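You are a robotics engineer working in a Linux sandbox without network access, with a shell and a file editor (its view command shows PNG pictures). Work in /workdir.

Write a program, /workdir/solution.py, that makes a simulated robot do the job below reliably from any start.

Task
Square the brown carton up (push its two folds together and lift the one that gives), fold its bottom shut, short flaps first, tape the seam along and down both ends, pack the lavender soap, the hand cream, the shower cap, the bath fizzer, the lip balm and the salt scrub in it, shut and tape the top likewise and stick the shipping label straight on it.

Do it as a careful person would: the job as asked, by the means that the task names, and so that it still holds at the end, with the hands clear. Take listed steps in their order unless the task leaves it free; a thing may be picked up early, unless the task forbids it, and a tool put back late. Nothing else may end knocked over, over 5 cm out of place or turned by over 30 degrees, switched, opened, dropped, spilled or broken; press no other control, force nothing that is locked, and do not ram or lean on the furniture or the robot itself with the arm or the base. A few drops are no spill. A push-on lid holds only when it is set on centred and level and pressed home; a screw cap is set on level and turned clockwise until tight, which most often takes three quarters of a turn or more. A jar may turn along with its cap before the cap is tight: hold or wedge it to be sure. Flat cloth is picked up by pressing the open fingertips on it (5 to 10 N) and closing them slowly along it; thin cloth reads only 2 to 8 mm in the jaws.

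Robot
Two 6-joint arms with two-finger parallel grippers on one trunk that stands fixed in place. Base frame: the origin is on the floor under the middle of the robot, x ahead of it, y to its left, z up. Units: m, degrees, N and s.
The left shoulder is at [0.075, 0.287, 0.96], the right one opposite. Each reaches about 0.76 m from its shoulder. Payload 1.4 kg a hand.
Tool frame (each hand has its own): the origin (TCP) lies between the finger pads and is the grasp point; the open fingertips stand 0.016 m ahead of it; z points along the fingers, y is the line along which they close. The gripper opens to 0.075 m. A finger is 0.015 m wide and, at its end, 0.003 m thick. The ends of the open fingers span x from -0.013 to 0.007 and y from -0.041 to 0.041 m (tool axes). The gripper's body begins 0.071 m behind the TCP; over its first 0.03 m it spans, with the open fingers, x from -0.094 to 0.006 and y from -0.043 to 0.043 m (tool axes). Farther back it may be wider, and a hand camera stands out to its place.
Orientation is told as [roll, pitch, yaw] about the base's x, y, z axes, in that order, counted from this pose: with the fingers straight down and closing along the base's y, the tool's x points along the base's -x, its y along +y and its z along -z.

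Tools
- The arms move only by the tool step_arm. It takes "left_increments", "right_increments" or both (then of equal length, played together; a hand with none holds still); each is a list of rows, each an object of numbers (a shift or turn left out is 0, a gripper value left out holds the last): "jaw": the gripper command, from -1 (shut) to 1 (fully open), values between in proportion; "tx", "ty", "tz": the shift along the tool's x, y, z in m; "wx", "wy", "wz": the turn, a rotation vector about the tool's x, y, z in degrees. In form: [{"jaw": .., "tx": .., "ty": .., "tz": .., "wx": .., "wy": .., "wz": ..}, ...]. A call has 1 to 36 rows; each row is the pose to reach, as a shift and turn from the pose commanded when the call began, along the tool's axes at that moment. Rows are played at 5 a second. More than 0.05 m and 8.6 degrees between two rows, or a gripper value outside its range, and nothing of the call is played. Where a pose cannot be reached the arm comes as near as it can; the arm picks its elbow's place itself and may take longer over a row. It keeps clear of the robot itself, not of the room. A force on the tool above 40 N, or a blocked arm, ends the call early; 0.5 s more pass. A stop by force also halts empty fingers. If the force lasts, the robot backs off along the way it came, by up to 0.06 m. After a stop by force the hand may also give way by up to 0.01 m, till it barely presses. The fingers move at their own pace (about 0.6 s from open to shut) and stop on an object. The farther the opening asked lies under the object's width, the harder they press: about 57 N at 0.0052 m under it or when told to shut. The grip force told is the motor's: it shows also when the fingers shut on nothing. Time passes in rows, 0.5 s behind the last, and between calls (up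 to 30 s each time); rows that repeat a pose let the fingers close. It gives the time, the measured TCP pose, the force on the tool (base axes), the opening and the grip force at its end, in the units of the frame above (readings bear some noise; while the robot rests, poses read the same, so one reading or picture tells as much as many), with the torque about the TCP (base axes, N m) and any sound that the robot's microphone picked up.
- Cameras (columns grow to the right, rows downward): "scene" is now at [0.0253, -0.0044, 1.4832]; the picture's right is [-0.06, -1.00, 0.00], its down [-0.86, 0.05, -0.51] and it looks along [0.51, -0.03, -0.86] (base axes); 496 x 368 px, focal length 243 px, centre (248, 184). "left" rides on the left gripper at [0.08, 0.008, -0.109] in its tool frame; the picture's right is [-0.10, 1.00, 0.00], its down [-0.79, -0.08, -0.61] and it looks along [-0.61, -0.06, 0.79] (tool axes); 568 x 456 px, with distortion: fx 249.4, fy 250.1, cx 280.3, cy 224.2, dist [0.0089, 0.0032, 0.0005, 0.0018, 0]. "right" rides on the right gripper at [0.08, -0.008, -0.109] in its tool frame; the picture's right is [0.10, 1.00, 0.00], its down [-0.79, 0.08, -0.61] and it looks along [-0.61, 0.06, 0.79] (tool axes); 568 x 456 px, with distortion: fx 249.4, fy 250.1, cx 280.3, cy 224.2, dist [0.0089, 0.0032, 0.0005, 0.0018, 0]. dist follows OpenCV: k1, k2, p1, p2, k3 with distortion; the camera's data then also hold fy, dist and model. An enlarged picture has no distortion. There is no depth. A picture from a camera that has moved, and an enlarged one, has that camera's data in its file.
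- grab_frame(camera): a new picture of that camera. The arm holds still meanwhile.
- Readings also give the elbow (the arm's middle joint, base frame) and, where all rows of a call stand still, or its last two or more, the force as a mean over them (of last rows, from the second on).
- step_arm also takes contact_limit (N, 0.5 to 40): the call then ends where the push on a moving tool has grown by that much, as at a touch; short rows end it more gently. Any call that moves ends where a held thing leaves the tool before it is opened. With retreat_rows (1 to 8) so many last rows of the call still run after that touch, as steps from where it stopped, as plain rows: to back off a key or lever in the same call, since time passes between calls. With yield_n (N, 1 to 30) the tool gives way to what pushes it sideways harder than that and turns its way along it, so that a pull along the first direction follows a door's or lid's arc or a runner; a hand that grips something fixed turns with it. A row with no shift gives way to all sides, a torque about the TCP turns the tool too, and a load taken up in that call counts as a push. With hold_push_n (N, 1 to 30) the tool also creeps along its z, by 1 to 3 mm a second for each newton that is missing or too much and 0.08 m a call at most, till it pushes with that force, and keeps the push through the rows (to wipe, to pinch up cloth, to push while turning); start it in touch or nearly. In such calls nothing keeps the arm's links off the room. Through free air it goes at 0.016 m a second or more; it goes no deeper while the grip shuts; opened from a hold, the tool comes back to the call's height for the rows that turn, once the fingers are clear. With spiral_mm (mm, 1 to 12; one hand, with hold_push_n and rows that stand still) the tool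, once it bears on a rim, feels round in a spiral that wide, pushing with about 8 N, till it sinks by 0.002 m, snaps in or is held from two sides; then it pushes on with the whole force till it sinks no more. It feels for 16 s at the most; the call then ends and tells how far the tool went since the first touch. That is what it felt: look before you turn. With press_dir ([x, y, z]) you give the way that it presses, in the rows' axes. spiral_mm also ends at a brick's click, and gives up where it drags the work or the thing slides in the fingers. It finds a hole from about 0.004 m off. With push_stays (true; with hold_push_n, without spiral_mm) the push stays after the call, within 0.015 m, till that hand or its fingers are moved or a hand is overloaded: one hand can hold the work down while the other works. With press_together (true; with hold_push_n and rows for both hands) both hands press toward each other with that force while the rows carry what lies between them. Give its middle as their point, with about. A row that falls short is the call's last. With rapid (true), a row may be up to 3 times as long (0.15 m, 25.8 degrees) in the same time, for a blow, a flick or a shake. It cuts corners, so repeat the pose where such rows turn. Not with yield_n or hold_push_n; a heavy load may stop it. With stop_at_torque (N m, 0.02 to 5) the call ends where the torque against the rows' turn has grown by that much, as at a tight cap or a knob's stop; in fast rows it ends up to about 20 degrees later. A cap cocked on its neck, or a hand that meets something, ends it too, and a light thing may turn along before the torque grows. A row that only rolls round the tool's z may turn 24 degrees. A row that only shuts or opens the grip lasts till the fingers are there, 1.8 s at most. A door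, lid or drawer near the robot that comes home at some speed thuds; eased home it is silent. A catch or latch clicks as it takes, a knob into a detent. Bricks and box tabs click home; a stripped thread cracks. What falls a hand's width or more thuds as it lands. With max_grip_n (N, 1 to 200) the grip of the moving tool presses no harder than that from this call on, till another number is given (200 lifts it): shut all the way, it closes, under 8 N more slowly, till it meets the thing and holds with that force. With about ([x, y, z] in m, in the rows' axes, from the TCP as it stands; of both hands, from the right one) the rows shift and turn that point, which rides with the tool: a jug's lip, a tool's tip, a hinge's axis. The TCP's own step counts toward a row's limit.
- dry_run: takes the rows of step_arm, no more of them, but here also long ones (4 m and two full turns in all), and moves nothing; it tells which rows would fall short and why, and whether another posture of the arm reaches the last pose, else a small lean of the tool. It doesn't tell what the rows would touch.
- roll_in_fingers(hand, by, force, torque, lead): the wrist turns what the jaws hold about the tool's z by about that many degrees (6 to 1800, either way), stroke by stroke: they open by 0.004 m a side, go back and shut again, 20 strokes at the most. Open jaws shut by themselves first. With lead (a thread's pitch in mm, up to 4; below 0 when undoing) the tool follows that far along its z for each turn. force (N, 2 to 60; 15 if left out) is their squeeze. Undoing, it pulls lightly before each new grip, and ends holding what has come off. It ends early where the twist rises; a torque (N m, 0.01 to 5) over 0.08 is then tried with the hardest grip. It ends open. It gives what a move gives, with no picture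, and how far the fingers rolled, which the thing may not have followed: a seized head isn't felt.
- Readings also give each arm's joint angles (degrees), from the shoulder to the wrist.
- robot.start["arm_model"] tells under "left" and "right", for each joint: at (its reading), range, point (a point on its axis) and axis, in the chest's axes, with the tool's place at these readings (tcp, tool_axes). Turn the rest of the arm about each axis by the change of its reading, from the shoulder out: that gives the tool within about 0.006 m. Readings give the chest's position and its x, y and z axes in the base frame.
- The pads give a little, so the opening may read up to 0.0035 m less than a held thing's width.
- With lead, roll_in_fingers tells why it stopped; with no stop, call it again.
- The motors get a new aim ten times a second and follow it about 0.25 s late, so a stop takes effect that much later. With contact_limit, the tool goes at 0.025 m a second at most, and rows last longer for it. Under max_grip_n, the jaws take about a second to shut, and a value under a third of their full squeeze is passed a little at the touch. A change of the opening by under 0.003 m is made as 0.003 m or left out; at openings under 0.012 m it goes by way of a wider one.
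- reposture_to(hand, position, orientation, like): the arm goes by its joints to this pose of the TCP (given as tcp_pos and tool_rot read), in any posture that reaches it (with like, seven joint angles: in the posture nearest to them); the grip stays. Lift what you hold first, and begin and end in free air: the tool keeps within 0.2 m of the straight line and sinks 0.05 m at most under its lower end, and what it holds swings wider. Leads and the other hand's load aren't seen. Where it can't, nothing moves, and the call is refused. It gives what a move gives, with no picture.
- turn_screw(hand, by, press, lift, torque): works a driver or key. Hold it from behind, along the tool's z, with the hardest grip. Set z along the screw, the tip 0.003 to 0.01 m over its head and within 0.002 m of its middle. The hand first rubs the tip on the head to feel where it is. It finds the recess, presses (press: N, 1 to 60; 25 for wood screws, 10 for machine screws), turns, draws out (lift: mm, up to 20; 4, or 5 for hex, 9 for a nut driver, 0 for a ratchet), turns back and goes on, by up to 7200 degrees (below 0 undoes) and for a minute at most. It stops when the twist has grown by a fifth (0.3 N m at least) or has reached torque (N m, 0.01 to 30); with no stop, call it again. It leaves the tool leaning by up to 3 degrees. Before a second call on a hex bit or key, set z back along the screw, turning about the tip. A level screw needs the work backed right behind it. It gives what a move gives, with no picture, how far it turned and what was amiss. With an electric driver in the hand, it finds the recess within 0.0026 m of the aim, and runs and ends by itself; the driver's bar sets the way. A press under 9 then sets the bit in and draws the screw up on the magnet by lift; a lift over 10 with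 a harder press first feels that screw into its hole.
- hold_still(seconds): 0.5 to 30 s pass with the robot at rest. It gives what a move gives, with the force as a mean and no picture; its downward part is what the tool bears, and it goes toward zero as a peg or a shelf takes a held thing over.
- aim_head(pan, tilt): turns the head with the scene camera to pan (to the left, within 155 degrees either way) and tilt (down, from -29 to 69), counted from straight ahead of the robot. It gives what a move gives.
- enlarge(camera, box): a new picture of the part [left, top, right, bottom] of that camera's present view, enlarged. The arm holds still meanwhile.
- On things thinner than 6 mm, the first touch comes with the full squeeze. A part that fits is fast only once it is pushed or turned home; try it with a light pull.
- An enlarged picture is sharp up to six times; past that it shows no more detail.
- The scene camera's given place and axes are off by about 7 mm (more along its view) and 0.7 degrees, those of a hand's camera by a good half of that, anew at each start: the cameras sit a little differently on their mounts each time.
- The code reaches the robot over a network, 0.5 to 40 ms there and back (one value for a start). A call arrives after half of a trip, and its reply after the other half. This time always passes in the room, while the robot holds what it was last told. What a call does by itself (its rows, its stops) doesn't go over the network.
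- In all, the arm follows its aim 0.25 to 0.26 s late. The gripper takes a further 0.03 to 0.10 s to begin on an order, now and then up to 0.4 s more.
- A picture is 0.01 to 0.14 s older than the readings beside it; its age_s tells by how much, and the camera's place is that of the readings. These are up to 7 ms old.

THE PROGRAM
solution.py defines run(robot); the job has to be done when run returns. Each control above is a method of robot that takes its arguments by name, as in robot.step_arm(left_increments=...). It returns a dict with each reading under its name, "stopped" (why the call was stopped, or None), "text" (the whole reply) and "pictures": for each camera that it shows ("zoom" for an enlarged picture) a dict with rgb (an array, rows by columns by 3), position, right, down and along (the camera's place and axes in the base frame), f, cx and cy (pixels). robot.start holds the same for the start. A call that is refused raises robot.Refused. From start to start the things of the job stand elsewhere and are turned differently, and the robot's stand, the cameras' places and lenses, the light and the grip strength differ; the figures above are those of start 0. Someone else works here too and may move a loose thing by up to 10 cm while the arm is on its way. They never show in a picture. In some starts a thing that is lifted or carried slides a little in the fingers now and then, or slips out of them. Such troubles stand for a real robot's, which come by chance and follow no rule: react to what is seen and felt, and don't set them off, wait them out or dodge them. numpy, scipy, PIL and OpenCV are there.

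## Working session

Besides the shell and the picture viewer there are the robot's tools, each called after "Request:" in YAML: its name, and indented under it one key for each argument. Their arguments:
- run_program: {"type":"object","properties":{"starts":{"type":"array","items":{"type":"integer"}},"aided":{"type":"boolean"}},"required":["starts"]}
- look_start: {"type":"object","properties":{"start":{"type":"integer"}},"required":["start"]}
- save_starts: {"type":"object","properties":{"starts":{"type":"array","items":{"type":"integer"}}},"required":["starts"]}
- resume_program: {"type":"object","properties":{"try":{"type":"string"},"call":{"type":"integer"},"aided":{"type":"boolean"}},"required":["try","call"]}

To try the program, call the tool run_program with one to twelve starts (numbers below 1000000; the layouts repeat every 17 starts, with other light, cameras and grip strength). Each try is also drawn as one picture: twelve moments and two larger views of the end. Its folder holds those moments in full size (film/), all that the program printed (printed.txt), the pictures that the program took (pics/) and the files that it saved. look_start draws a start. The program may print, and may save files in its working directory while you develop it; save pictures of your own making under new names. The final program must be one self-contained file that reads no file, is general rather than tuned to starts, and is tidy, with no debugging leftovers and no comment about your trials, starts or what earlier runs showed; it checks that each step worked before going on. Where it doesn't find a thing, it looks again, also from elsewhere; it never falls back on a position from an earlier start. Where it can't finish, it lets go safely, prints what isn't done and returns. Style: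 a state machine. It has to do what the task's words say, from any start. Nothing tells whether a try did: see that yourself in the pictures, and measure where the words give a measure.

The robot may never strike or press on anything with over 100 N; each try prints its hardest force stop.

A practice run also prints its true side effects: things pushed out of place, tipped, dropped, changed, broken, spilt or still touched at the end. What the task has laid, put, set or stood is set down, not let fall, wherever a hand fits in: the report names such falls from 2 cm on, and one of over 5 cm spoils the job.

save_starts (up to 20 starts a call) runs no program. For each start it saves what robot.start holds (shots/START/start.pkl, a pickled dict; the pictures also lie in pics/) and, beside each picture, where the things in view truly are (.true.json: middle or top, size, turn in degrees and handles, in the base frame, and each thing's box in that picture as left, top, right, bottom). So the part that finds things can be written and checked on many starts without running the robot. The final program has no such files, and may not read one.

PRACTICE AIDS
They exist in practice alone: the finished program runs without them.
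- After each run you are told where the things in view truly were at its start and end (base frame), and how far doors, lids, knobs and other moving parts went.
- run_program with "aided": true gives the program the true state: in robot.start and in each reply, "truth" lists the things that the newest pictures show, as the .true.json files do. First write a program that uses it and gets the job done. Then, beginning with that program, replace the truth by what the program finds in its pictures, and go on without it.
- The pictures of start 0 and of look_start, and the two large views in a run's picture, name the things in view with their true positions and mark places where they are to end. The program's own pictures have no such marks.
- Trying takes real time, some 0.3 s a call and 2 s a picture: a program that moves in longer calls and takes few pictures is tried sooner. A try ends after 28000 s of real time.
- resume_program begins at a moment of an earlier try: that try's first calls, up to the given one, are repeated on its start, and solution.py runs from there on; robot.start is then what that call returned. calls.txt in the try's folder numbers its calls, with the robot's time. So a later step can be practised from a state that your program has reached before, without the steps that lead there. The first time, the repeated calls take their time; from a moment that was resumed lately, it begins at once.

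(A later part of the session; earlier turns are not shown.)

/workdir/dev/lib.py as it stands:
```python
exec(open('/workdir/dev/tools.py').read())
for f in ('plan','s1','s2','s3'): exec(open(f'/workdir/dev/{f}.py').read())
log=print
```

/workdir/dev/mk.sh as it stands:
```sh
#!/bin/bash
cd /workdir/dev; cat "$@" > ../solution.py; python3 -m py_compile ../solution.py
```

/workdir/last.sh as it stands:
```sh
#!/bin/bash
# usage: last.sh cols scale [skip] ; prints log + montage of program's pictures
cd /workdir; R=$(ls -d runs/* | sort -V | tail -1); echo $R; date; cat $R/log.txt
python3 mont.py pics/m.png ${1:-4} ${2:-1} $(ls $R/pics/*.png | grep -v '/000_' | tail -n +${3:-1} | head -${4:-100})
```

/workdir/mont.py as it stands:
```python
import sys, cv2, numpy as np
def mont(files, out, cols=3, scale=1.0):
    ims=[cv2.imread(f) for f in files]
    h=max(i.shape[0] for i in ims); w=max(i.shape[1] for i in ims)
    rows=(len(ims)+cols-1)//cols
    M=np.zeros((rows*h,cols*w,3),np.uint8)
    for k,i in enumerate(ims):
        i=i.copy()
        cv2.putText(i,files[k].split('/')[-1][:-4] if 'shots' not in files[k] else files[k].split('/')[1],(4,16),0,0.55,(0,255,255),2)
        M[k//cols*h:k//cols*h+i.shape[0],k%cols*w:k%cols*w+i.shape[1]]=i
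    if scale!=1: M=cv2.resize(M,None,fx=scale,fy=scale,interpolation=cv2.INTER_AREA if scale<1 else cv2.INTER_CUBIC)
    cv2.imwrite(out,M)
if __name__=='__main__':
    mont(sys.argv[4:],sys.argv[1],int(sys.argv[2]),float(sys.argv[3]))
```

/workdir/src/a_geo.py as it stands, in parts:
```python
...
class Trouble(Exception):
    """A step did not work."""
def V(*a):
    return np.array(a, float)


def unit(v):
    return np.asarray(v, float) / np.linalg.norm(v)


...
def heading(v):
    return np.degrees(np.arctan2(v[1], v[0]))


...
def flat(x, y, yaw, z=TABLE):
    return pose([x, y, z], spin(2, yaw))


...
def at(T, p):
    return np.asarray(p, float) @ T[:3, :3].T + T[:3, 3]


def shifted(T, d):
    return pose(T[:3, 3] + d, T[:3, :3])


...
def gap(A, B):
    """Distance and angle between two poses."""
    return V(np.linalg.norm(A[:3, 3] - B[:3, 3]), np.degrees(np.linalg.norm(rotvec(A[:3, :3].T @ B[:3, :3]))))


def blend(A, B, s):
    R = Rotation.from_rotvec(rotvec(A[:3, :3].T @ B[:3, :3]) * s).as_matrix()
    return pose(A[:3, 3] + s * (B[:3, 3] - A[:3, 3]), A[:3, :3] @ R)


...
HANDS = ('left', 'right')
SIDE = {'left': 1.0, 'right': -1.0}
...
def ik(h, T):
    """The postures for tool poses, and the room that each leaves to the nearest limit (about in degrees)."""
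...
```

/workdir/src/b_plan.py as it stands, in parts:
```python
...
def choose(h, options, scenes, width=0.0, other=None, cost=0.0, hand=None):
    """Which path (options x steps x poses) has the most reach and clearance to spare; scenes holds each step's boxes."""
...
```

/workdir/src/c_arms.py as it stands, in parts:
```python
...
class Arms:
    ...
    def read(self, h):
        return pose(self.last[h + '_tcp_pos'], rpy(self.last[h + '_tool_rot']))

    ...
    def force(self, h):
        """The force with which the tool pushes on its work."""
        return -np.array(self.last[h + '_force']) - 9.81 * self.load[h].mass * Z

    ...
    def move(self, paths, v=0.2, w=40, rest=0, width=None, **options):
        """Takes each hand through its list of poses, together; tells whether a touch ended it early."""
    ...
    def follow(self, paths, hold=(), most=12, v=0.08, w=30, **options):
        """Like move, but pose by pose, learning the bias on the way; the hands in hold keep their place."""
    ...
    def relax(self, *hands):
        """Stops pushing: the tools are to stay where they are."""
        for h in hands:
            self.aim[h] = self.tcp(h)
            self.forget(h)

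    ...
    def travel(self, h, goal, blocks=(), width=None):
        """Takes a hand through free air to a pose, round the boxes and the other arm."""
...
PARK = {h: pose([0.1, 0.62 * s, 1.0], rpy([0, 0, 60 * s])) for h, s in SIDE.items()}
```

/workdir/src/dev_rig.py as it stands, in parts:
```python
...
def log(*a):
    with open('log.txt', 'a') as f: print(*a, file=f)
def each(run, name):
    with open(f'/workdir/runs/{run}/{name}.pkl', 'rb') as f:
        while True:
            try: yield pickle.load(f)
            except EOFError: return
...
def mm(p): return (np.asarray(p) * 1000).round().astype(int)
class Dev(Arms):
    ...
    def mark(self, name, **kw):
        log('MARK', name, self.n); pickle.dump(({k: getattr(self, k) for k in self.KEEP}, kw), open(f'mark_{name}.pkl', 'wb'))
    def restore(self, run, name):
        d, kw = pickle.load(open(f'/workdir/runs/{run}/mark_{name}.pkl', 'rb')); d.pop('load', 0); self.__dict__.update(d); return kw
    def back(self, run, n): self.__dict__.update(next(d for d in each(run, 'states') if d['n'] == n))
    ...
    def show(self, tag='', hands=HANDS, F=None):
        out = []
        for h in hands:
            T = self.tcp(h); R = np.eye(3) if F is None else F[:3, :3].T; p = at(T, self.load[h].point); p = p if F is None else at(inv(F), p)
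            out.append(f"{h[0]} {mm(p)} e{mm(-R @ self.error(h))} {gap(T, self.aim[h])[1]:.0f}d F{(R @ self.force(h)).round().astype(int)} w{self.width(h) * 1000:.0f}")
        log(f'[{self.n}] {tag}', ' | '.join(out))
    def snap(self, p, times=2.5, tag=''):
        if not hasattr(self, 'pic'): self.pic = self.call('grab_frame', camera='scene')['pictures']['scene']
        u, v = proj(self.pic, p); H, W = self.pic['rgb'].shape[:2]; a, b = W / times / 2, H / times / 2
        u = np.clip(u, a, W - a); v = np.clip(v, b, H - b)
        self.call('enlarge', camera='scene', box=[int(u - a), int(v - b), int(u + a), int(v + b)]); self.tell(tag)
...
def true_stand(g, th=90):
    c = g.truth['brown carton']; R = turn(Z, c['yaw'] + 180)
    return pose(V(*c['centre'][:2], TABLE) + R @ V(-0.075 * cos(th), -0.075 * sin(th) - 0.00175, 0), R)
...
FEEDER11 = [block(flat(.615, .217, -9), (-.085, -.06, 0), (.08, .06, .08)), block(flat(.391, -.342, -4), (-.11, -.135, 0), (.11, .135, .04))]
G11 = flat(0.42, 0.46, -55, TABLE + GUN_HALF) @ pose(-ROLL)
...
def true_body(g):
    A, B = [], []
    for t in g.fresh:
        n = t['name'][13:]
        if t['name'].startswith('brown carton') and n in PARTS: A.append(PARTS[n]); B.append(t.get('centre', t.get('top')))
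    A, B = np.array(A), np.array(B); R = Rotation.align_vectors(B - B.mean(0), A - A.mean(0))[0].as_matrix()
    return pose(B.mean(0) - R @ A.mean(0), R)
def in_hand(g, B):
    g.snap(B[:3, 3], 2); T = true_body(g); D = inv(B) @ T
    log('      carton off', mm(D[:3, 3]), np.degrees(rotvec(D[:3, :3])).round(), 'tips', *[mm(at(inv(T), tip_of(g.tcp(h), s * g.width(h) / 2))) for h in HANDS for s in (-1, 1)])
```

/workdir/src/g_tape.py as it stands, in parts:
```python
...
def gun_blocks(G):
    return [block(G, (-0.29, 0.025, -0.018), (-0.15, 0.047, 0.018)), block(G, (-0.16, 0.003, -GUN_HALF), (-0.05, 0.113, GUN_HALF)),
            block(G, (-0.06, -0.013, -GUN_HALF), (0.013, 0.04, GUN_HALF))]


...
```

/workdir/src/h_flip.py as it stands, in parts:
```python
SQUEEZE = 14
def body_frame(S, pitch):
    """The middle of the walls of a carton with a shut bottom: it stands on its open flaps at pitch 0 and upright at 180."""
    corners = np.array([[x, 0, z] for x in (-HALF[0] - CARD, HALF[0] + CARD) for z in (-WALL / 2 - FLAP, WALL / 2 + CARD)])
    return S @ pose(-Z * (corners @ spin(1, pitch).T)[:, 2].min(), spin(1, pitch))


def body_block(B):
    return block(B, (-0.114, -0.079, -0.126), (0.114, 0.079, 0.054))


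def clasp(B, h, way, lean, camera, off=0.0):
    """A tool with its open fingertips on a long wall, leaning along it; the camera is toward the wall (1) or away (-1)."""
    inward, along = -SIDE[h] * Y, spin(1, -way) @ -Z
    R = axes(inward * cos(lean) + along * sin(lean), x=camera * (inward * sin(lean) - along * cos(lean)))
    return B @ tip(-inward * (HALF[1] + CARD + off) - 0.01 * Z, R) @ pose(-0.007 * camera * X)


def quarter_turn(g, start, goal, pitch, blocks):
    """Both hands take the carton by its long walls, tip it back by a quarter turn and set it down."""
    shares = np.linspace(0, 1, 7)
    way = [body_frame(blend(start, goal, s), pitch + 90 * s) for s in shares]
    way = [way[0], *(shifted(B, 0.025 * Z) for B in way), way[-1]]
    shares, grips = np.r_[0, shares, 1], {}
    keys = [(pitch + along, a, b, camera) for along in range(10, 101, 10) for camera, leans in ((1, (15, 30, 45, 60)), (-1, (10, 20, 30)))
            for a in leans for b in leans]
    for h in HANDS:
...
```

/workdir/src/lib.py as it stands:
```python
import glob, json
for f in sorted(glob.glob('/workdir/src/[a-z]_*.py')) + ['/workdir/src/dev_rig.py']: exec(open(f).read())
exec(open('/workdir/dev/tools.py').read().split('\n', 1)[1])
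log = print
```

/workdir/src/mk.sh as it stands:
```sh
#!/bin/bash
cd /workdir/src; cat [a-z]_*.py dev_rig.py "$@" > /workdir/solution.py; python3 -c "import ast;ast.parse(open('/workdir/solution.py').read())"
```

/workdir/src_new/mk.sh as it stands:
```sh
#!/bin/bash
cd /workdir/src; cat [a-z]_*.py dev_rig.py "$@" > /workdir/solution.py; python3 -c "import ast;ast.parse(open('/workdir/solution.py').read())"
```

View /workdir/pics/m.png

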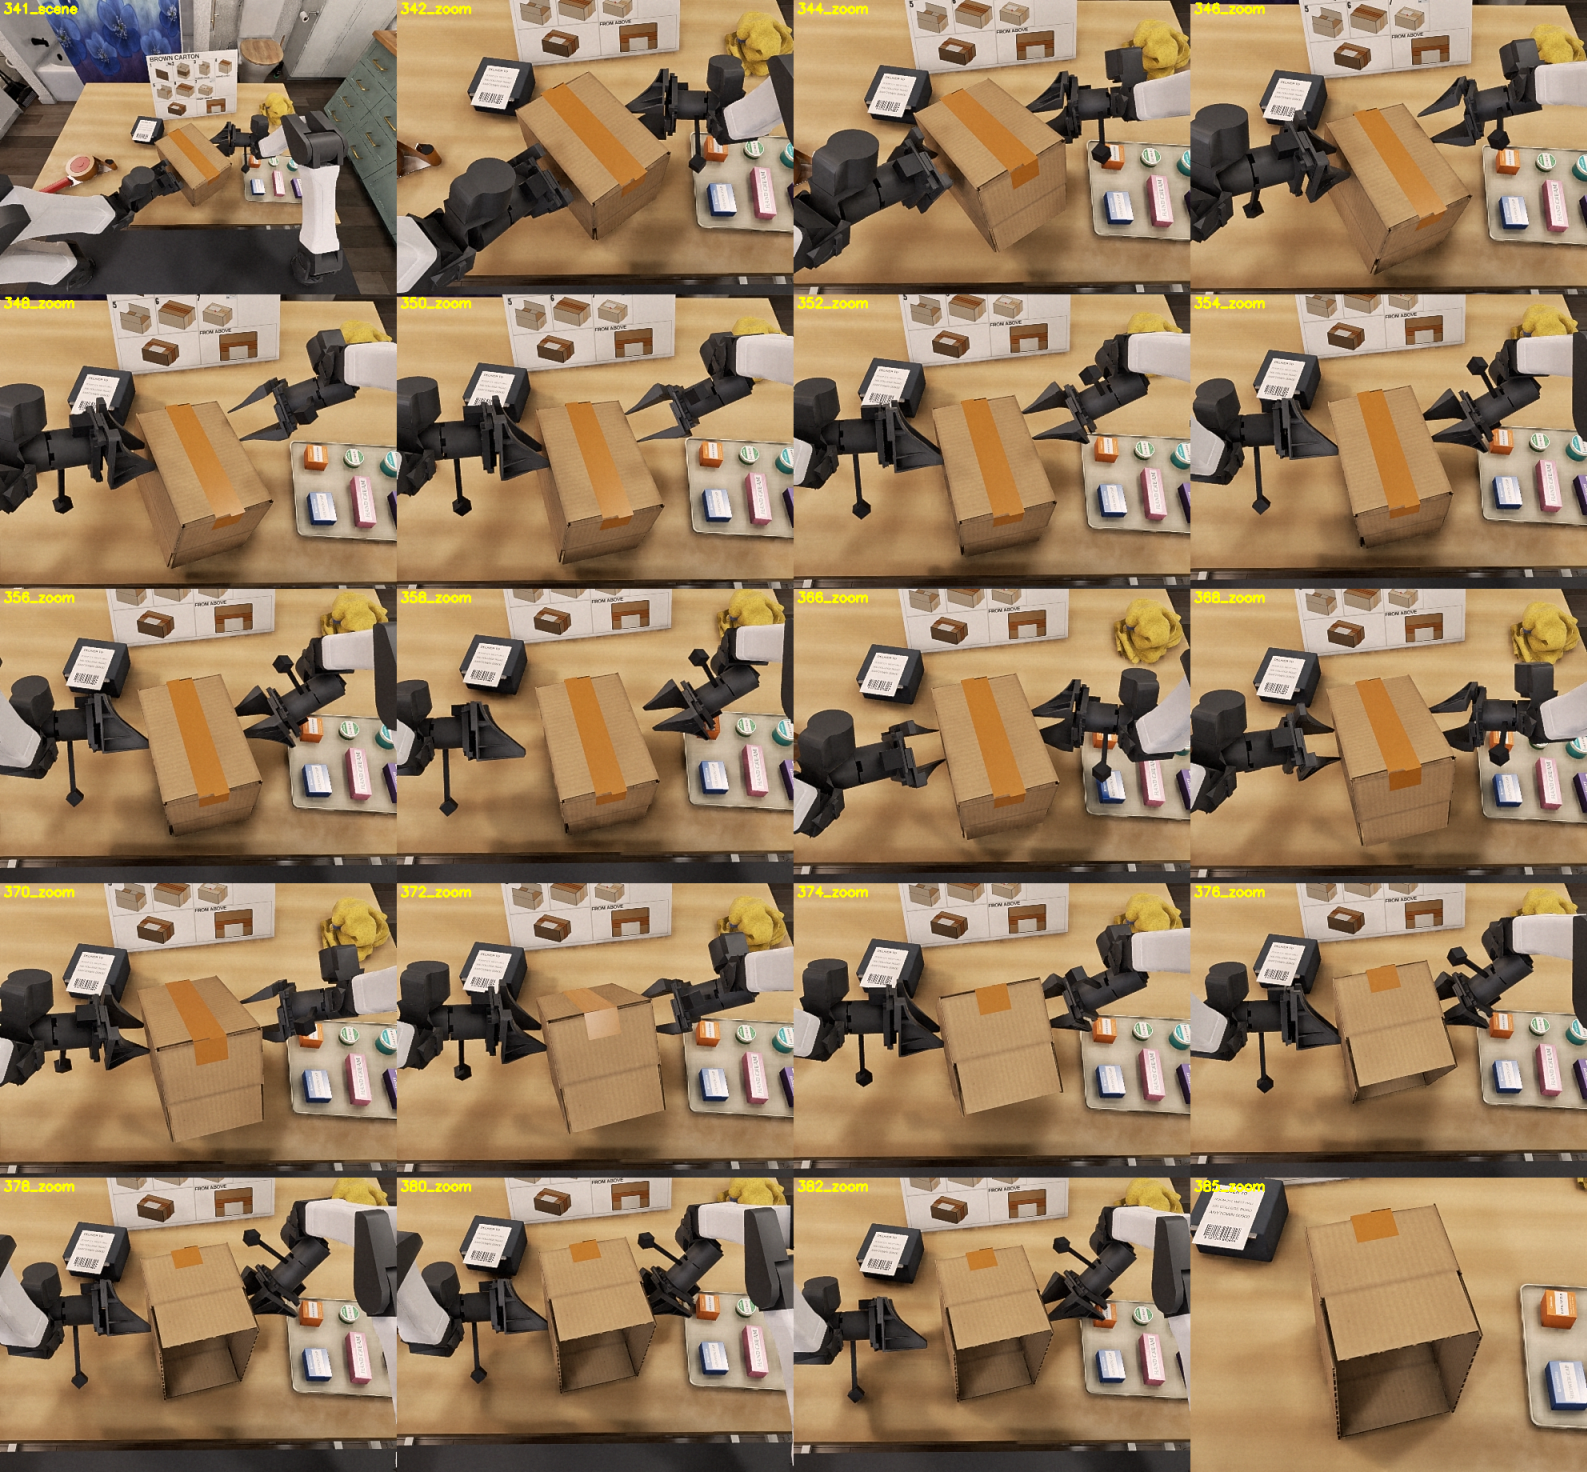

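```bash
cd /workdir/src; python3 - <<'E'
exec(open('lib.py').read().split('exec(open(\'/workdir/dev')[0])
for d in each('053_start11','states'):
    if d['n'] in (289,290,293,295,297,299,301,303,313,314,316,318,320,322,324,326): print(d['n'],*[ik(h,d['sent'][h])[0].round() for h in HANDS])
E
grep -n "" /workdir/runs/053_start11/calls.txt | tail -50 | head -14
```

```text
289 [ 47.   4. 164. -64.  96. -28.] [ 11.  51. 116. -53.  12.  75.]
290 [ 47.  -6. 162. -52.  96. -28.] [ 11.  46. 116. -49.  12.  75.]
293 [ 35. -14. 158. -39.  74. -21.] [ 10.  36. 112.  -8.  17.  62.]
295 [ 24. -12. 153. -33.  56. -14.] [ 10.  33. 105.  20.  22.  59.]
297 [ 17.  -5. 149. -33.  41.  -6.] [10. 34. 98. 38. 27. 61.]
299 [ 13.   5. 147. -39.  30.   6.] [ 9. 37. 93. 51. 29. 65.]
301 [ 10.  18. 144. -51.  22.  22.] [ 9. 42. 91. 59. 30. 70.]
303 [  9.  35. 141. -71.  18.  43.] [ 8. 48. 89. 64. 29. 76.]
313 [ 23.  18. 162. -75.  46. -45.] [  7.  45. 132. -60.  19.  82.]
314 [ 23.   8. 161. -64.  46. -45.] [  7.  39. 133. -56.  19.  82.]
316 [ 19.   5. 154. -49.  38. -36.] [  7.  31. 129. -26.  22.  78.]
318 [ 15.   7. 148. -42.  31. -25.] [  8.  28. 122.  -0.  26.  77.]
320 [ 13.  14. 144. -41.  26. -14.] [  8.  30. 113.  21.  31.  78.]
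322 [ 11.  23. 141. -46.  22.   1.] [  9.  36. 102.  39.  35.  80.]
324 [  9.  34. 138. -58.  19.  19.] [10. 46. 89. 56. 38. 82.]
326 [  8.  48. 134. -77.  18.  42.] [11. 58. 72. 74. 42. 84.]
285:285 377.1 s step_arm
286:286 382.5 s step_arm
287:287 383.6 s step_arm
288:288 384.6 s step_arm
289:289 387.1 s step_arm
290:290 388.0 s step_arm
291:291 388.1 s grab_frame
292:292 388.1 s enlarge
293:293 389.5 s step_arm
294:294 389.6 s enlarge
295:295 390.7 s step_arm
296:296 390.7 s enlarge
297:297 391.9 s step_arm
298:298 392.0 s enlarge
```

```bash
cd /workdir/src; python3 - <<'E'
s=open('h_flip.py').read()
s=s[:s.index('def quarter_turn')]+'''def carry(g, start, goal, pitch, tilt, blocks):
    """Both hands take the carton by its long walls and slide it to the goal, or tip it back by tilt and set it down there."""
    shares = np.linspace(0, 1, 10 if tilt else 5)
    way = [body_frame(blend(start, goal, s), pitch + tilt * s) for s in shares]
    if tilt:
        way, shares = [way[0], *(shifted(B, 0.012 * Z) for B in way), way[-1]], np.r_[0, shares, 1]
    keys = [(pitch + along, a, b, camera) for along in range(-40, 101, 10) for camera, leans in ((1, (15, 30, 45, 60)), (-1, (10, 20, 30)))
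            for a in leans for b in leans]
    grips = {}
    for h in HANDS:
        options = np.array([[clasp(B, h, along, a + (b - a) * s, camera) for B, s in zip(way, shares)] for along, a, b, camera in keys])
        swing = np.abs(np.diff(ik(h, options)[0], axis=1)).max((1, 2))
        grips[h] = options[choose(h, options, [blocks + [body_block(B)] for B in way], 0.05, cost=swing / 50)]

    def press(k, off, force, v):
        for h in HANDS:
            g.push[h] = -SIDE[h] * force * way[k][:3, 1]
        g.move({h: shifted(grips[h][k], way[k][:3, 1] * SIDE[h] * off) for h in HANDS}, v=v, w=15)
        g.show(k, F=way[k])  # dev
        return (g.force('right') - g.force('left')) @ way[k][:3, 1] / 2

    for h in HANDS:
        g.travel(h, shifted(grips[h][0], way[0][:3, 1] * SIDE[h] * 0.035), blocks + [body_block(way[0])], width=0.05)
    g.follow({h: [shifted(grips[h][0], way[0][:3, 1] * SIDE[h] * off) for off in (0.015, 0.005)] for h in HANDS}, v=0.05)
    depth = next((d for d in (0, 0.004, 0.008, 0.012) if press(0, -d, SQUEEZE, 0.025) > 0.75 * SQUEEZE), None)
    held = depth is not None
    for k in range(1, len(way)):
        held = held and press(k, -depth, SQUEEZE, 0.05) > 0.4 * SQUEEZE
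        if k % 4 == 0 or k == len(way) - 1: in_hand(g, way[k])  # dev
    g.relax(*HANDS)
    apart = unit(g.aim['left'][:3, 3] - g.aim['right'][:3, 3])
    g.move({h: shifted(g.aim[h], apart * SIDE[h] * 0.04) for h in HANDS}, v=0.04)
    if not held:
        raise Trouble('the carton has slipped from between the hands')
'''
open('h_flip.py','w').write(s)
E
cat > x1.py <<'E'
def trial(g):
    g.restore('051_start11','taped'); S=true_stand(g,90); blocks=FEEDER11+gun_blocks(G11)
    M=flat(.40,0,0); U=flat(.42,-0.01,33)
    carry(g,S,M,0,0,blocks)
    carry(g,M,M,0,90,blocks); g.mark('side')
    carry(g,M,M,90,90,blocks); g.snap(at(M,Z*.1),2)
    carry(g,M,U,180,0,blocks)
    for h in HANDS: g.travel(h,PARK[h],blocks+[body_block(body_frame(U,180))])
    g.snap(at(M,Z*.1),3); g.mark('up')
E
./mk.sh x1.py
```

```text
(no output)
```

Request:
resume_program:
  try: "051_start11"
  call: 284
  aided: true

```text
start 11: the program ran to its end; ended at 483 s after 68 calls; force stops 0; side effects: none; picture: runs/054_start11/film.png
truly, at the start (base frame, m): lavender soap middle [0.336, -0.424, 0.758], turned -1.0 degrees; brown carton inside top [0.382, 0.14, 0.818], turned -79.0 degrees; hand cream middle [0.356, -0.34, 0.759], turned -7.0 degrees; shower cap middle [0.342, -0.254, 0.757], turned -1.0 degrees; bath fizzer middle [0.457, -0.262, 0.762], turned -7.0 degrees; lip balm middle [0.459, -0.347, 0.754], turned -4.0 degrees; salt scrub middle [0.441, -0.428, 0.762], turned -4.0 degrees; shipping label middle [0.589, 0.221, 0.815], turned -99.0 degrees; brown carton front bottom flap middle [0.339, 0.132, 0.742], turned to 0.0 degrees (shut 90.0, open 0.0); brown carton back bottom flap middle [0.367, -0.015, 0.751], turned to 0.0 degrees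 (shut 90.0, open 0.0); brown carton left bottom flap middle [0.336, 0.167, 0.748], turned to 0.0 degrees (shut 90.0, open 0.0); brown carton right bottom flap middle [0.377, -0.049, 0.744], turned to -0.0 degrees (shut 90.0, open 0.0); gift tray middle [0.391, -0.342, 0.745], turned -4.0 degrees; brown carton back wall middle [0.454, 0.001, 0.751], turned to 178.0 degrees (shut 90.0, open 0.0); brown carton left wall middle [0.419, 0.183, 0.748], turned to 2.0 degrees (shut 90.0, open 0.0); brown carton right wall middle [0.461, -0.034, 0.744], turned to 2.0 degrees (shut 90.0, open 0.0)
truly, at the end (base frame, m): brown carton middle [0.363, 0.035, 0.866], turned -147.0 degrees; lavender soap middle [0.336, -0.424, 0.758], turned -1.0 degrees; brown carton inside top [0.405, -0.029, 0.911], turned -147.0 degrees; hand cream middle [0.356, -0.34, 0.759], turned -7.0 degrees; shower cap middle [0.342, -0.254, 0.757], turned -1.0 degrees; bath fizzer middle [0.457, -0.262, 0.762], turned -7.0 degrees; lip balm middle [0.459, -0.347, 0.754], turned -4.0 degrees; salt scrub middle [0.441, -0.428, 0.762], turned -4.0 degrees; shipping label middle [0.589, 0.221, 0.815], turned -99.0 degrees; red tape gun middle [0.399, 0.488, 0.769], turned -55.0 degrees
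truly, parts that move: brown carton front bottom flap turns from 90 (shut) to 0 (open) degrees: 0 at the start, 0 to 90.3 on the way, 90.1 at the end; brown carton back bottom flap turns from 90 (shut) to 0 (open) degrees: 0 at the start, 0 to 90.3 on the way, 90.1 at the end; brown carton left bottom flap turns from 90 (shut) to 0 (open) degrees: 0 at the start, 0 to 90 on the way, 89.8 at the end; brown carton right bottom flap turns from 90 (shut) to 0 (open) degrees: -0 at the start, -0 to 90 on the way, 89.8 at the end; brown carton back wall turns from 90 (shut) to 0 (open) degrees: 178 at the start, 92.2 to 178 on the way, 92.2 at the end; brown carton left wall turns from 90 (shut) to 0 (open) degrees: 2 at the start, 2 to 87.8 on the way, 87.8 at the end; brown carton right wall turns from 90 (shut) to 0 (open) degrees: 2 at the start, 2 to 87.8 on the way, 87.8 at the end; brown carton front top flap turns from 90 (shut) to 0 (open) degrees: 1.3 at the start, 0.8 to 3.5 on the way, 2.1 at the end
```

```bash
cd /workdir; ./last.sh 4 0.8 2 | grep -v 'y-.*t.* [a-z][BTw]=' | cut -c1-170
```

```text
runs/054_start11
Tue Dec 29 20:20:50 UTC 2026
   choose left 124 room 16 clear 12 apart 9000
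   choose right 239 room 19 clear 13 apart 9000
[289] 0 l [  0  82 -16] e[0 0 0] 0d F[ -1 -13   3] w50 | r [  4 -86 -12] e[ 2 -2  0] 1d F[ 0 12  0] w50
[290] 1 l [  2  82 -15] e[2 0 1] 1d F[  2 -14   0] w50 | r [  6 -86 -15] e[ 3 -2 -2] 2d F[-2 13  1] w50
[291] 2 l [  2  82 -16] e[2 0 0] 1d F[  4 -13   0] w50 | r [  5 -85 -15] e[ 2 -1 -2] 1d F[-2 12  1] w50
[292] 3 l [  3  81 -17] e[ 3 -1 -1] 1d F[  1 -11   1] w50 | r [  4 -84 -13] e[1 0 0] 1d F[-1 12  1] w50
[293] 4 l [  2  82 -19] e[ 2  0 -2] 1d F[  3 -10   0] w50 | r [  4 -82 -11] e[0 1 2] 1d F[-3 12  3] w50
      carton off [13 -2  1] [-0.  0. -0.] tips [-36  83 -19] [ 14  84 -19] [-24 -81 -31] [  8 -81   8]
   choose left 230 room 15 clear 20 apart 9000
   choose right 256 room 15 clear 15 apart 9000
[301] 0 l [  3  80 -12] e[-2 -2  1] 1d F[  1 -11  -2] w50 | r [  3 -80 -12] e[-3  2  1] 1d F[ 0 11  0] w50
[302] 1 l [  5  81 -13] e[ 0 -1  1] 1d F[ -1 -10   4] w50 | r [  4 -79 -13] e[-2  3  0] 1d F[-1 11  4] w50
[303] 2 l [  6  81 -15] e[ 2 -1 -1] 1d F[-1 -9  1] w50 | r [  2 -79 -12] e[-3  3  1] 2d F[-2 10  2] w50
[304] 3 l [  6  81 -15] e[ 1 -1 -2] 1d F[ -1 -10   2] w50 | r [  2 -80 -14] e[-3  3 -1] 1d F[ 0 11  2] w50
[305] 4 l [  6  81 -16] e[ 2 -1 -2] 1d F[ -1 -10   1] w50 | r [  3 -80 -13] e[-2  3  0] 2d F[ 1 12  1] w50
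       [409  76 866]y179t90 bB=90 bT=1 bw=92 fB=90 fT=1 lB=90 rB=90
      carton off [ 30  -1 -42] [  1. -30.  -2.] tips [12 82 43] [-34  81  25] [-28 -81  26] [ 15 -78  52]
[307] 5 l [  5  81 -14] e[ 0 -1 -1] 2d F[  2 -11   1] w50 | r [  3 -80 -13] e[-1  3  0] 2d F[-2 11  1] w50
[308] 6 l [  4  81 -13] e[-1 -1  1] 2d F[  1 -10   1] w50 | r [  4 -80 -13] e[-1  3  0] 2d F[ 2 11  1] w50
[309] 7 l [  2  81 -12] e[-3 -1  2] 2d F[  2 -12   1] w50 | r [  0 -79  -9] e[-5  4  4] 3d F[ 3 12  0] w50
[310] 8 l [ -3  82 -12] e[-8  0  2] 2d F[  5 -16   2] w50 | r [-16 -75  -2] e[-20   8  11] 7d F[10 19  2] w50
       [409  79 866]y180t90 bB=90 bT=-1 bw=92 fB=90 lB=90 rB=90 rw=88
      carton off [36  2 -6] [  0. -70.  -1.] tips [ 4 80 26] [-43  79  44] [-37 -78  53] [ 13 -76  46]
[312] 9 l [  5  85 -16] e[ 0  3 -2] 1d F[  3 -18   3] w50 | r [-35 -71   3] e[-40  13  16] 13d F[14 20  1] w50
[313] 10 l [ 16  89 -21] e[11  7 -7] 5d F[  1 -20   4] w50 | r [-62 -65   6] e[-66  19  19] 20d F[22 24  4] w49
[314] 11 l [ 18  90 -24] e[ 13   8 -10] 6d F[  1 -23   3] w50 | r [-75 -63  10] e[-79  20  22] 23d F[25 24  4] w49
      carton off [-12  10  13] [ -3. -90.   3.] tips [-13  83 -47] [-49  83 -13] [-29 -74  73] [ 14 -72  51]
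MARK side 316
   choose left 246 room 21 clear 12 apart 9000
   choose right 278 room 7 clear 13 apart 9000
[322] 0 l [-1 80 -2] e[-5 -1  3] 2d F[  2 -12  -2] w50 | r [  3 -80  -6] e[ 1  1 -3] 0d F[-2 11 -1] w50
[323] 1 l [ 0 80 -1] e[-4 -1  4] 2d F[ -3 -11  -2] w50 | r [  4 -80  -6] e[ 1  1 -3] 1d F[-3 11  1] w50
[324] 2 l [ 1 81 -1] e[-3  0  4] 1d F[ -2 -10  -1] w50 | r [  3 -79 -10] e[ 1  2 -6] 2d F[-1 12  1] w50
[325] 3 l [ 4 81 -2] e[0 0 3] 1d F[ -1 -11   0] w50 | r [ -1 -79  -7] e[-3  2 -3] 3d F[ 0 11 -3] w50
[326] 4 l [ 3 81 -3] e[-1  0  2] 1d F[ -2 -11   2] w50 | r [  2 -81  -6] e[ 0  1 -2] 1d F[-2 11 -1] w50
       [404  75 866]y180t90 bB=90 bT=-0 bw=92 fB=90 fT=1 lB=90 lw=88 rB=90 rw=88
      carton off [ 9 -2  7] [   1. -120.   -0.] tips [-30  82   1] [16 83 19] [-26 -79  -4] [ 12 -79  29]
[328] 5 l [ 2 81 -4] e[-2  0  1] 2d F[ -1 -10   2] w50 | r [  1 -81  -5] e[-1  2 -1] 1d F[-2 11 -1] w50
[329] 6 l [ 3 82 -3] e[-1  0  2] 2d F[ -2 -10   2] w50 | r [  1 -82  -5] e[-1  1  0] 1d F[-1 12  1] w50
[330] 7 l [ 4 82 -3] e[0 1 3] 1d F[ -3 -12   2] w50 | r [  0 -82  -5] e[-2  1  1] 1d F[-2 12  3] w50
[331] 8 l [ 4 83 -2] e[0 1 3] 2d F[ -3 -11   1] w50 | r [ -1 -83  -6] e[-3  1  0] 1d F[-3 12  1] w50
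       [404  76 866]y180t90 bB=90 bT=-0 bw=92 fB=90 fT=1 lB=90 rB=90
      carton off [-10  -1 -23] [   1. -160.   -0.] tips [-31  83 -16] [ 16  84 -32] [-26 -83 -19] [ 24 -82 -18]
[333] 9 l [ 5 84 -2] e[1 2 3] 2d F[ -2 -12   0] w50 | r [ -1 -83  -5] e[-3  2  1] 1d F[-3 13  0] w50
[334] 10 l [ 6 84 -3] e[2 2 2] 2d F[ -4 -11   1] w50 | r [ -2 -84  -7] e[-3  1  0] 1d F[-2 14  0] w50
[335] 11 l [ 6 84 -4] e[2 2 2] 2d F[ -3 -11   1] w50 | r [ -1 -84  -7] e[-2  1  0] 1d F[-2 13  1] w50
       [403  77 866]y180t90 bB=90 bT=-0 bw=92 fB=90 fT=1 lw=88 rB=90
      carton off [  0   0 -72] [   2. -180.    1.] tips [-27  83 -53] [ 12  83 -85] [-21 -84 -56] [ 27 -84 -73]
       [403  77 866]y180t90 bB=90 bT=-0 bw=92 fB=90 lw=88 rB=90 rT=0
   choose left 199 room 18 clear 12 apart 9000
   choose right 165 room 11 clear 13 apart 9000
[343] 0 l [-5 82 -5] e[-1  0  0] 1d F[  0 -12   0] w50 | r [ -2 -84  -7] e[-1  1 -1] 1d F[-4 12  1] w50
[344] 1 l [-6 81 -6] e[-3 -1 -1] 1d F[  3 -10  -2] w50 | r [ -5 -86  -6] e[-4 -1  0] 1d F[-2 10  0] w50
[345] 2 l [-7 79 -7] e[-4 -3 -2] 1d F[  1 -10  -1] w50 | r [ -4 -87  -4] e[-2 -3  3] 2d F[-3 11  1] w50
[346] 3 l [-7 81 -6] e[-4 -1 -1] 1d F[  1 -10  -2] w50 | r [ -2 -87  -3] e[-1 -2  4] 2d F[-3 10  0] w50
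[347] 4 l [-5 80 -8] e[-2 -2 -3] 1d F[  0 -11   0] w50 | r [ -2 -87  -2] e[-1 -2  5] 2d F[-3  9  1] w50
      carton off [ 25  -9 -73] [   2. -180.    1.] tips [  6  89 -78] [ 49  90 -53] [  5 -78 -79] [ 52 -77 -62]
       [363  35 866]y-147t90 red tape gun [399 488 769] y-55 t0 z[740 798]
MARK up 352
```

```bash
cd /workdir/src; sed -i 's/        if k % 4 == 0 or k == len(way) - 1: in_hand(g, way\[k\])  # dev/        in_hand(g, way[k])  # dev\n        if gap(true_body(g), way[k])[1] > 15: held = False; break  # dev/' h_flip.py
cat > x1.py <<'E'
def trial(g):
    g.back('054_start11',296); blocks=FEEDER11+gun_blocks(G11)
    for k in range(3):
        g.snap(V(.4,0,.86),2); T=true_body(g); M=flat(*T[:2,3],heading(T[:3,0])); log('carton',mm(T[:3,3]),heading(T[:3,0]))
        try: carry(g,M,flat(.40,0,0),0,90,blocks); break
        except Trouble as e: log(e)
    g.mark('side')
E
./mk.sh x1.py; sed -n 293,298p ../runs/054_start11/calls.txt
```

```text
293 392.1 s step_arm
294 392.1 s grab_frame
295 392.1 s enlarge
296 394.4 s step_arm
297 399.9 s step_arm
298 401.0 s step_arm
```

Request:
resume_program:
  try: "054_start11"
  call: 296
  aided: true

```text
start 11: the program ran to its end; ended at 450 s after 47 calls; force stops 0; side effects: none; picture: runs/055_start11/film.png
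truly, at the start (base frame, m): lavender soap middle [0.336, -0.424, 0.758], turned -1.0 degrees; brown carton inside top [0.382, 0.14, 0.818], turned -79.0 degrees; hand cream middle [0.356, -0.34, 0.759], turned -7.0 degrees; shower cap middle [0.342, -0.254, 0.757], turned -1.0 degrees; bath fizzer middle [0.457, -0.262, 0.762], turned -7.0 degrees; lip balm middle [0.459, -0.347, 0.754], turned -4.0 degrees; salt scrub middle [0.441, -0.428, 0.762], turned -4.0 degrees; shipping label middle [0.589, 0.221, 0.815], turned -99.0 degrees; brown carton front bottom flap middle [0.339, 0.132, 0.742], turned to 0.0 degrees (shut 90.0, open 0.0); brown carton back bottom flap middle [0.367, -0.015, 0.751], turned to 0.0 degrees (shut 90.0, open 0.0); brown carton left bottom flap middle [0.336, 0.167, 0.748], turned to 0.0 degrees (shut 90.0, open 0.0); brown carton right bottom flap middle [0.377, -0.049, 0.744], turned to -0.0 degrees (shut 90.0, open 0.0); gift tray middle [0.391, -0.342, 0.745], turned -4.0 degrees; brown carton back wall middle [0.454, 0.001, 0.751], turned to 178.0 degrees (shut 90.0, open 0.0); brown carton left wall middle [0.419, 0.183, 0.748], turned to 2.0 degrees (shut 90.0, open 0.0); brown carton right wall middle [0.461, -0.034, 0.744], turned to 2.0 degrees (shut 90.0, open 0.0)
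truly, at the end (base frame, m): brown carton middle [0.302, 0.076, 0.866], turned 179.0 degrees; lavender soap middle [0.336, -0.424, 0.758], turned -1.0 degrees; brown carton inside top [0.301, -0.001, 0.911], turned 179.0 degrees; hand cream middle [0.356, -0.34, 0.759], turned -7.0 degrees; shower cap middle [0.342, -0.254, 0.757], turned -1.0 degrees; bath fizzer middle [0.457, -0.262, 0.762], turned -7.0 degrees; lip balm middle [0.459, -0.347, 0.754], turned -4.0 degrees; salt scrub middle [0.441, -0.428, 0.762], turned -4.0 degrees; shipping label middle [0.589, 0.221, 0.815], turned -99.0 degrees; brown carton back wall middle [0.294, -0.077, 0.866], turned to 92.3 degrees (shut 90.0, open 0.0); brown carton front bottom flap middle [0.302, 0.038, 0.917], turned to 90.2 degrees (shut 90.0, open 0.0); brown carton back bottom flap middle [0.295, -0.039, 0.917], turned to 90.2 degrees (shut 90.0, open 0.0); brown carton back top flap middle [0.294, -0.077, 0.778], turned to 0.4 degrees (shut 90.0, open 0.0); brown carton left bottom flap middle [0.372, 0.0, 0.913], turned to 89.9 degrees (shut 90.0, open 0.0); brown carton left wall middle [0.41, -0.003, 0.866], turned to 87.7 degrees (shut 90.0, open 0.0); brown carton right bottom flap middle [0.225, -0.001, 0.913], turned to 89.9 degrees (shut 90.0, open 0.0)
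truly, parts that move: brown carton front bottom flap turns from 90 (shut) to 0 (open) degrees: 0 at the start, 0 to 90.3 on the way, 90.2 at the end; brown carton back bottom flap turns from 90 (shut) to 0 (open) degrees: 0 at the start, 0 to 90.3 on the way, 90.2 at the end; brown carton left bottom flap turns from 90 (shut) to 0 (open) degrees: 0 at the start, 0 to 90 on the way, 89.9 at the end; brown carton right bottom flap turns from 90 (shut) to 0 (open) degrees: -0 at the start, -0 to 90 on the way, 89.9 at the end; brown carton back wall turns from 90 (shut) to 0 (open) degrees: 178 at the start, 92.2 to 178 on the way, 92.3 at the end; brown carton left wall turns from 90 (shut) to 0 (open) degrees: 2 at the start, 2 to 87.8 on the way, 87.7 at the end; brown carton right wall turns from 90 (shut) to 0 (open) degrees: 2 at the start, 2 to 87.8 on the way, 87.7 at the end; brown carton front top flap turns from 90 (shut) to 0 (open) degrees: 1.3 at the start, 0.9 to 3 on the way, 1.4 at the end
```

```bash
cd /workdir; ./last.sh 4 0.8 2 | grep -v 'y-*[0-9]*t.* [a-z][BTw]=' | cut -c1-170
```

```text
runs/055_start11
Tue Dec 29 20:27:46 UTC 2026
carton [411  -2 866] -1.5033414005763777
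   choose left 251 room 15 clear 20 apart 9000
   choose right 256 room 14 clear 14 apart 9000
[303] 0 l [  5  79 -13] e[-1 -2  0] 0d F[  1 -10  -2] w50 | r [  1 -80 -11] e[-4  2  2] 1d F[ 0 10  3] w50
[304] 0 l [  6  78 -13] e[0 1 1] 0d F[ -1 -17  -2] w50 | r [  3 -79 -12] e[-3 -1  1] 1d F[ 2 18 -3] w50
[305] 1 l [  8  78 -17] e[ 3  1 -4] 1d F[ -1 -15   2] w50 | r [  4 -79 -15] e[-1 -1 -2] 0d F[-1 16  3] w50
      carton off [ 4  0 -3] [-1.  0. -1.] tips [15 78  8] [-10  78 -35] [-10 -78 -35] [ 15 -78   9]
[307] 2 l [ 10  78 -18] e[ 4  1 -5] 1d F[ -2 -16   4] w50 | r [  5 -79 -15] e[ 0 -1 -2] 1d F[-1 16  2] w50
      carton off [ 3  0 -1] [-1.  0. -3.] tips [15 79  6] [ -9  78 -37] [ -6 -79 -36] [ 18 -78   7]
[309] 3 l [ 10  78 -17] e[ 4  1 -4] 1d F[ -3 -16   2] w50 | r [  8 -79 -15] e[ 3 -1 -2] 1d F[ 0 16  2] w50
      carton off [ 3 -1  0] [-0. -0. -2.] tips [16 80  5] [ -8  79 -39] [ -4 -78 -38] [ 21 -78   6]
[311] 4 l [  9  78 -16] e[ 4  2 -3] 1d F[ -1 -17   1] w50 | r [  9 -80 -15] e[ 4 -1 -3] 1d F[-2 18  2] w50
      carton off [-10   0 -62] [  2. -29.  -1.] tips [59 81 41] [16 79 15] [ 20 -79  21] [ 63 -77  47]
the carton has slipped from between the hands
carton [367   0 866] -2.340055497079933
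   choose left 251 room 15 clear 20 apart 9000
   choose right 220 room 12 clear 16 apart 9000
[319] 0 l [  5  80 -13] e[-1 -1  0] 0d F[ -1 -13  -1] w50 | r [  3 -78 -12] e[-1  3  3] 1d F[ 0 15 -1] w50
[320] 1 l [  7  80 -16] e[ 1  0 -3] 1d F[ -1 -12   4] w50 | r [  4 -79 -14] e[0 2 1] 1d F[ 1 12  2] w50
      carton off [ 2  1 -2] [-0.  0. -0.] tips [17 79  8] [ -8  79 -35] [ 22 -79   4] [-17 -80 -29]
[322] 2 l [  6  79 -16] e[ 1 -1 -3] 0d F[  0 -12   4] w50 | r [  6 -80 -17] e[ 2  1 -2] 0d F[ 1 11  2] w50
      carton off [ 2  0 -2] [1. 0. 0.] tips [17 80  6] [ -8  79 -37] [ 23 -80   3] [-15 -80 -30]
[324] 3 l [  4  80 -16] e[-2 -1 -3] 0d F[ -2 -11   3] w50 | r [  8 -81 -16] e[ 4  0 -1] 1d F[-1 10  4] w50
      carton off [-2 -1  0] [ 1.  1. -1.] tips [17 81  5] [ -7  80 -38] [ 31 -79   1] [ -7 -80 -32]
[326] 4 l [  5  80 -16] e[-1 -1 -3] 0d F[-1 -9  2] w50 | r [  7 -81 -13] e[3 0 2] 1d F[ 2 10  1] w50
      carton off [-3 -1  2] [ 0.  1. -1.] tips [19 81  3] [ -6  81 -40] [ 30 -79   3] [ -7 -80 -31]
[328] 5 l [  5  80 -16] e[-1 -1 -2] 1d F[ -1 -11   1] w50 | r [  2 -78 -12] e[-2  3  3] 1d F[ 3 11  2] w50
      carton off [-32  -1 -93] [ -3. -40.  -3.] tips [99 80 49] [53 81 32] [105 -77  35] [ 55 -78  34]
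the carton has slipped from between the hands
carton [297   0 866] -0.659318679240583
   choose left 205 room 12 clear 19 apart 9000
   choose right 205 room 10 clear 7 apart 9000
[336] 0 l [  3  81 -14] e[-1 -1  1] 1d F[  0 -11   2] w50 | r [  2 -81 -14] e[-2  1  0] 0d F[ 0 12  2] w50
[337] 1 l [  4  81 -16] e[ 0 -1 -1] 1d F[  0 -12   3] w50 | r [  3 -81 -15] e[0 1 0] 1d F[ 0 13  4] w50
      carton off [  1  -1 -11] [-0.  0. -1.] tips [21 82 12] [-17  82 -21] [-16 -81 -20] [ 23 -80  12]
[339] 2 l [  6  82 -16] e[ 2  0 -1] 1d F[  0 -10   3] w50 | r [  6 -81 -18] e[ 2  1 -3] 1d F[0 9 3] w50
      carton off [ -5  -1 -31] [  0. -10.  -1.] tips [33 83 25] [-10  82   0] [ -8 -81  -2] [ 35 -80  24]
[341] 3 l [  4  81 -15] e[ 0 -1  0] 1d F[ 1 -9  0] w50 | r [  5 -81 -16] e[ 2  1 -2] 1d F[-1  8  2] w50
      carton off [ -6  -1 -47] [  0. -20.  -1.] tips [42 83 36] [-4 82 18] [ -1 -81  17] [ 46 -80  34]
the carton has slipped from between the hands
MARK side 343
```

```bash
cd /workdir/src; sed -i 's/def carry(g, start, goal, pitch, tilt, blocks):/def carry(g, start, goal, pitch, tilt, blocks, lift=0.012, test=False):/; s/shifted(B, 0.012 \* Z)/shifted(B, lift * Z)/' h_flip.py
python3 - <<'E'
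s=open('h_flip.py').read()
s=s.replace("    keys = [(pitch","    if test: way = [shifted(way[0], Z * z) for z in (0, .02, .04, .06, .08, .08, .08, .04, 0)]; shares = np.zeros(9)  # dev\n    keys = [(pitch")
s=s.replace("if gap(true_body(g), way[k])[1] > 15:","if any(gap(true_body(g), way[k]) > (.035, 15)):")
open('h_flip.py','w').write(s)
E
cat > x1.py <<'E'
def trial(g):
    g.back('054_start11',296); blocks=FEEDER11+gun_blocks(G11)
    def where():
        g.snap(V(.4,0,.86),2); T=true_body(g); log('carton',mm(T[:3,3]),heading(T[:3,0]),T[2,:3]); return flat(*T[:2,3],heading(T[:3,1])-90), (0 if T[2,2]>.7 else 180 if T[2,2]<-.7 else 90)
    M,p=where()
    try: carry(g,M,M,0,0,blocks,test=True)
    except Trouble as e: log(e)
    for k in range(3):
        M,p=where()
        if p==180: break
        try: carry(g,M,flat(.40,0,0),p,90,blocks,0.0)
        except Trouble as e: log(e)
    g.mark('up')
E
./mk.sh x1.py
```

```text
(no output)
```

Request:
resume_program:
  try: "054_start11"
  call: 296
  aided: true

```text
start 11: the program ran to its end; ended at 468 s after 61 calls; force stops 0; side effects: none; picture: runs/056_start11/film.png
truly, at the start (base frame, m): lavender soap middle [0.336, -0.424, 0.758], turned -1.0 degrees; brown carton inside top [0.382, 0.14, 0.818], turned -79.0 degrees; hand cream middle [0.356, -0.34, 0.759], turned -7.0 degrees; shower cap middle [0.342, -0.254, 0.757], turned -1.0 degrees; bath fizzer middle [0.457, -0.262, 0.762], turned -7.0 degrees; lip balm middle [0.459, -0.347, 0.754], turned -4.0 degrees; salt scrub middle [0.441, -0.428, 0.762], turned -4.0 degrees; shipping label middle [0.589, 0.221, 0.815], turned -99.0 degrees; brown carton front bottom flap middle [0.339, 0.132, 0.742], turned to 0.0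 degrees (shut 90.0, open 0.0); brown carton back bottom flap middle [0.367, -0.015, 0.751], turned to 0.0 degrees (shut 90.0, open 0.0); brown carton left bottom flap middle [0.336, 0.167, 0.748], turned to 0.0 degrees (shut 90.0, open 0.0); brown carton right bottom flap middle [0.377, -0.049, 0.744], turned to -0.0 degrees (shut 90.0, open 0.0); gift tray middle [0.391, -0.342, 0.745], turned -4.0 degrees; brown carton back wall middle [0.454, 0.001, 0.751], turned to 178.0 degrees (shut 90.0, open 0.0); brown carton left wall middle [0.419, 0.183, 0.748], turned to 2.0 degrees (shut 90.0, open 0.0); brown carton right wall middle [0.461, -0.034, 0.744], turned to 2.0 degrees (shut 90.0, open 0.0)
truly, at the end (base frame, m): brown carton middle [0.299, 0.08, 0.866], turned 178.0 degrees; lavender soap middle [0.336, -0.424, 0.758], turned -1.0 degrees; brown carton inside top [0.297, 0.004, 0.911], turned 178.0 degrees; hand cream middle [0.356, -0.34, 0.759], turned -7.0 degrees; shower cap middle [0.342, -0.254, 0.757], turned -1.0 degrees; bath fizzer middle [0.457, -0.262, 0.762], turned -7.0 degrees; lip balm middle [0.459, -0.347, 0.754], turned -4.0 degrees; shipping label middle [0.589, 0.221, 0.815], turned -99.0 degrees; brown carton back wall middle [0.288, -0.073, 0.866], turned to 92.3 degrees (shut 90.0, open 0.0); brown carton front bottom flap middle [0.298, 0.042, 0.917], turned to 90.2 degrees (shut 90.0, open 0.0); brown carton back bottom flap middle [0.289, -0.035, 0.917], turned to 90.2 degrees (shut 90.0, open 0.0); brown carton left bottom flap middle [0.367, 0.003, 0.913], turned to 89.9 degrees (shut 90.0, open 0.0); brown carton front top flap middle [0.299, 0.079, 0.778], turned to 1.2 degrees (shut 90.0, open 0.0); brown carton back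 top flap middle [0.288, -0.073, 0.778], turned to 0.6 degrees (shut 90.0, open 0.0); brown carton left wall middle [0.405, 0.0, 0.866], turned to 87.7 degrees (shut 90.0, open 0.0); brown carton right bottom flap middle [0.22, 0.004, 0.913], turned to 89.9 degrees (shut 90.0, open 0.0)
truly, parts that move: brown carton front bottom flap turns from 90 (shut) to 0 (open) degrees: 0 at the start, 0 to 90.3 on the way, 90.2 at the end; brown carton back bottom flap turns from 90 (shut) to 0 (open) degrees: 0 at the start, 0 to 90.3 on the way, 90.2 at the end; brown carton left bottom flap turns from 90 (shut) to 0 (open) degrees: 0 at the start, 0 to 90 on the way, 89.9 at the end; brown carton right bottom flap turns from 90 (shut) to 0 (open) degrees: -0 at the start, -0 to 89.9 on the way, 89.9 at the end; brown carton back wall turns from 90 (shut) to 0 (open) degrees: 178 at the start, 92.2 to 178 on the way, 92.3 at the end; brown carton left wall turns from 90 (shut) to 0 (open) degrees: 2 at the start, 2 to 87.8 on the way, 87.7 at the end; brown carton right wall turns from 90 (shut) to 0 (open) degrees: 2 at the start, 2 to 87.8 on the way, 87.7 at the end; brown carton front top flap turns from 90 (shut) to 0 (open) degrees: 1 at the start, 0.7 to 1.2 on the way, 1.2 at the end
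```

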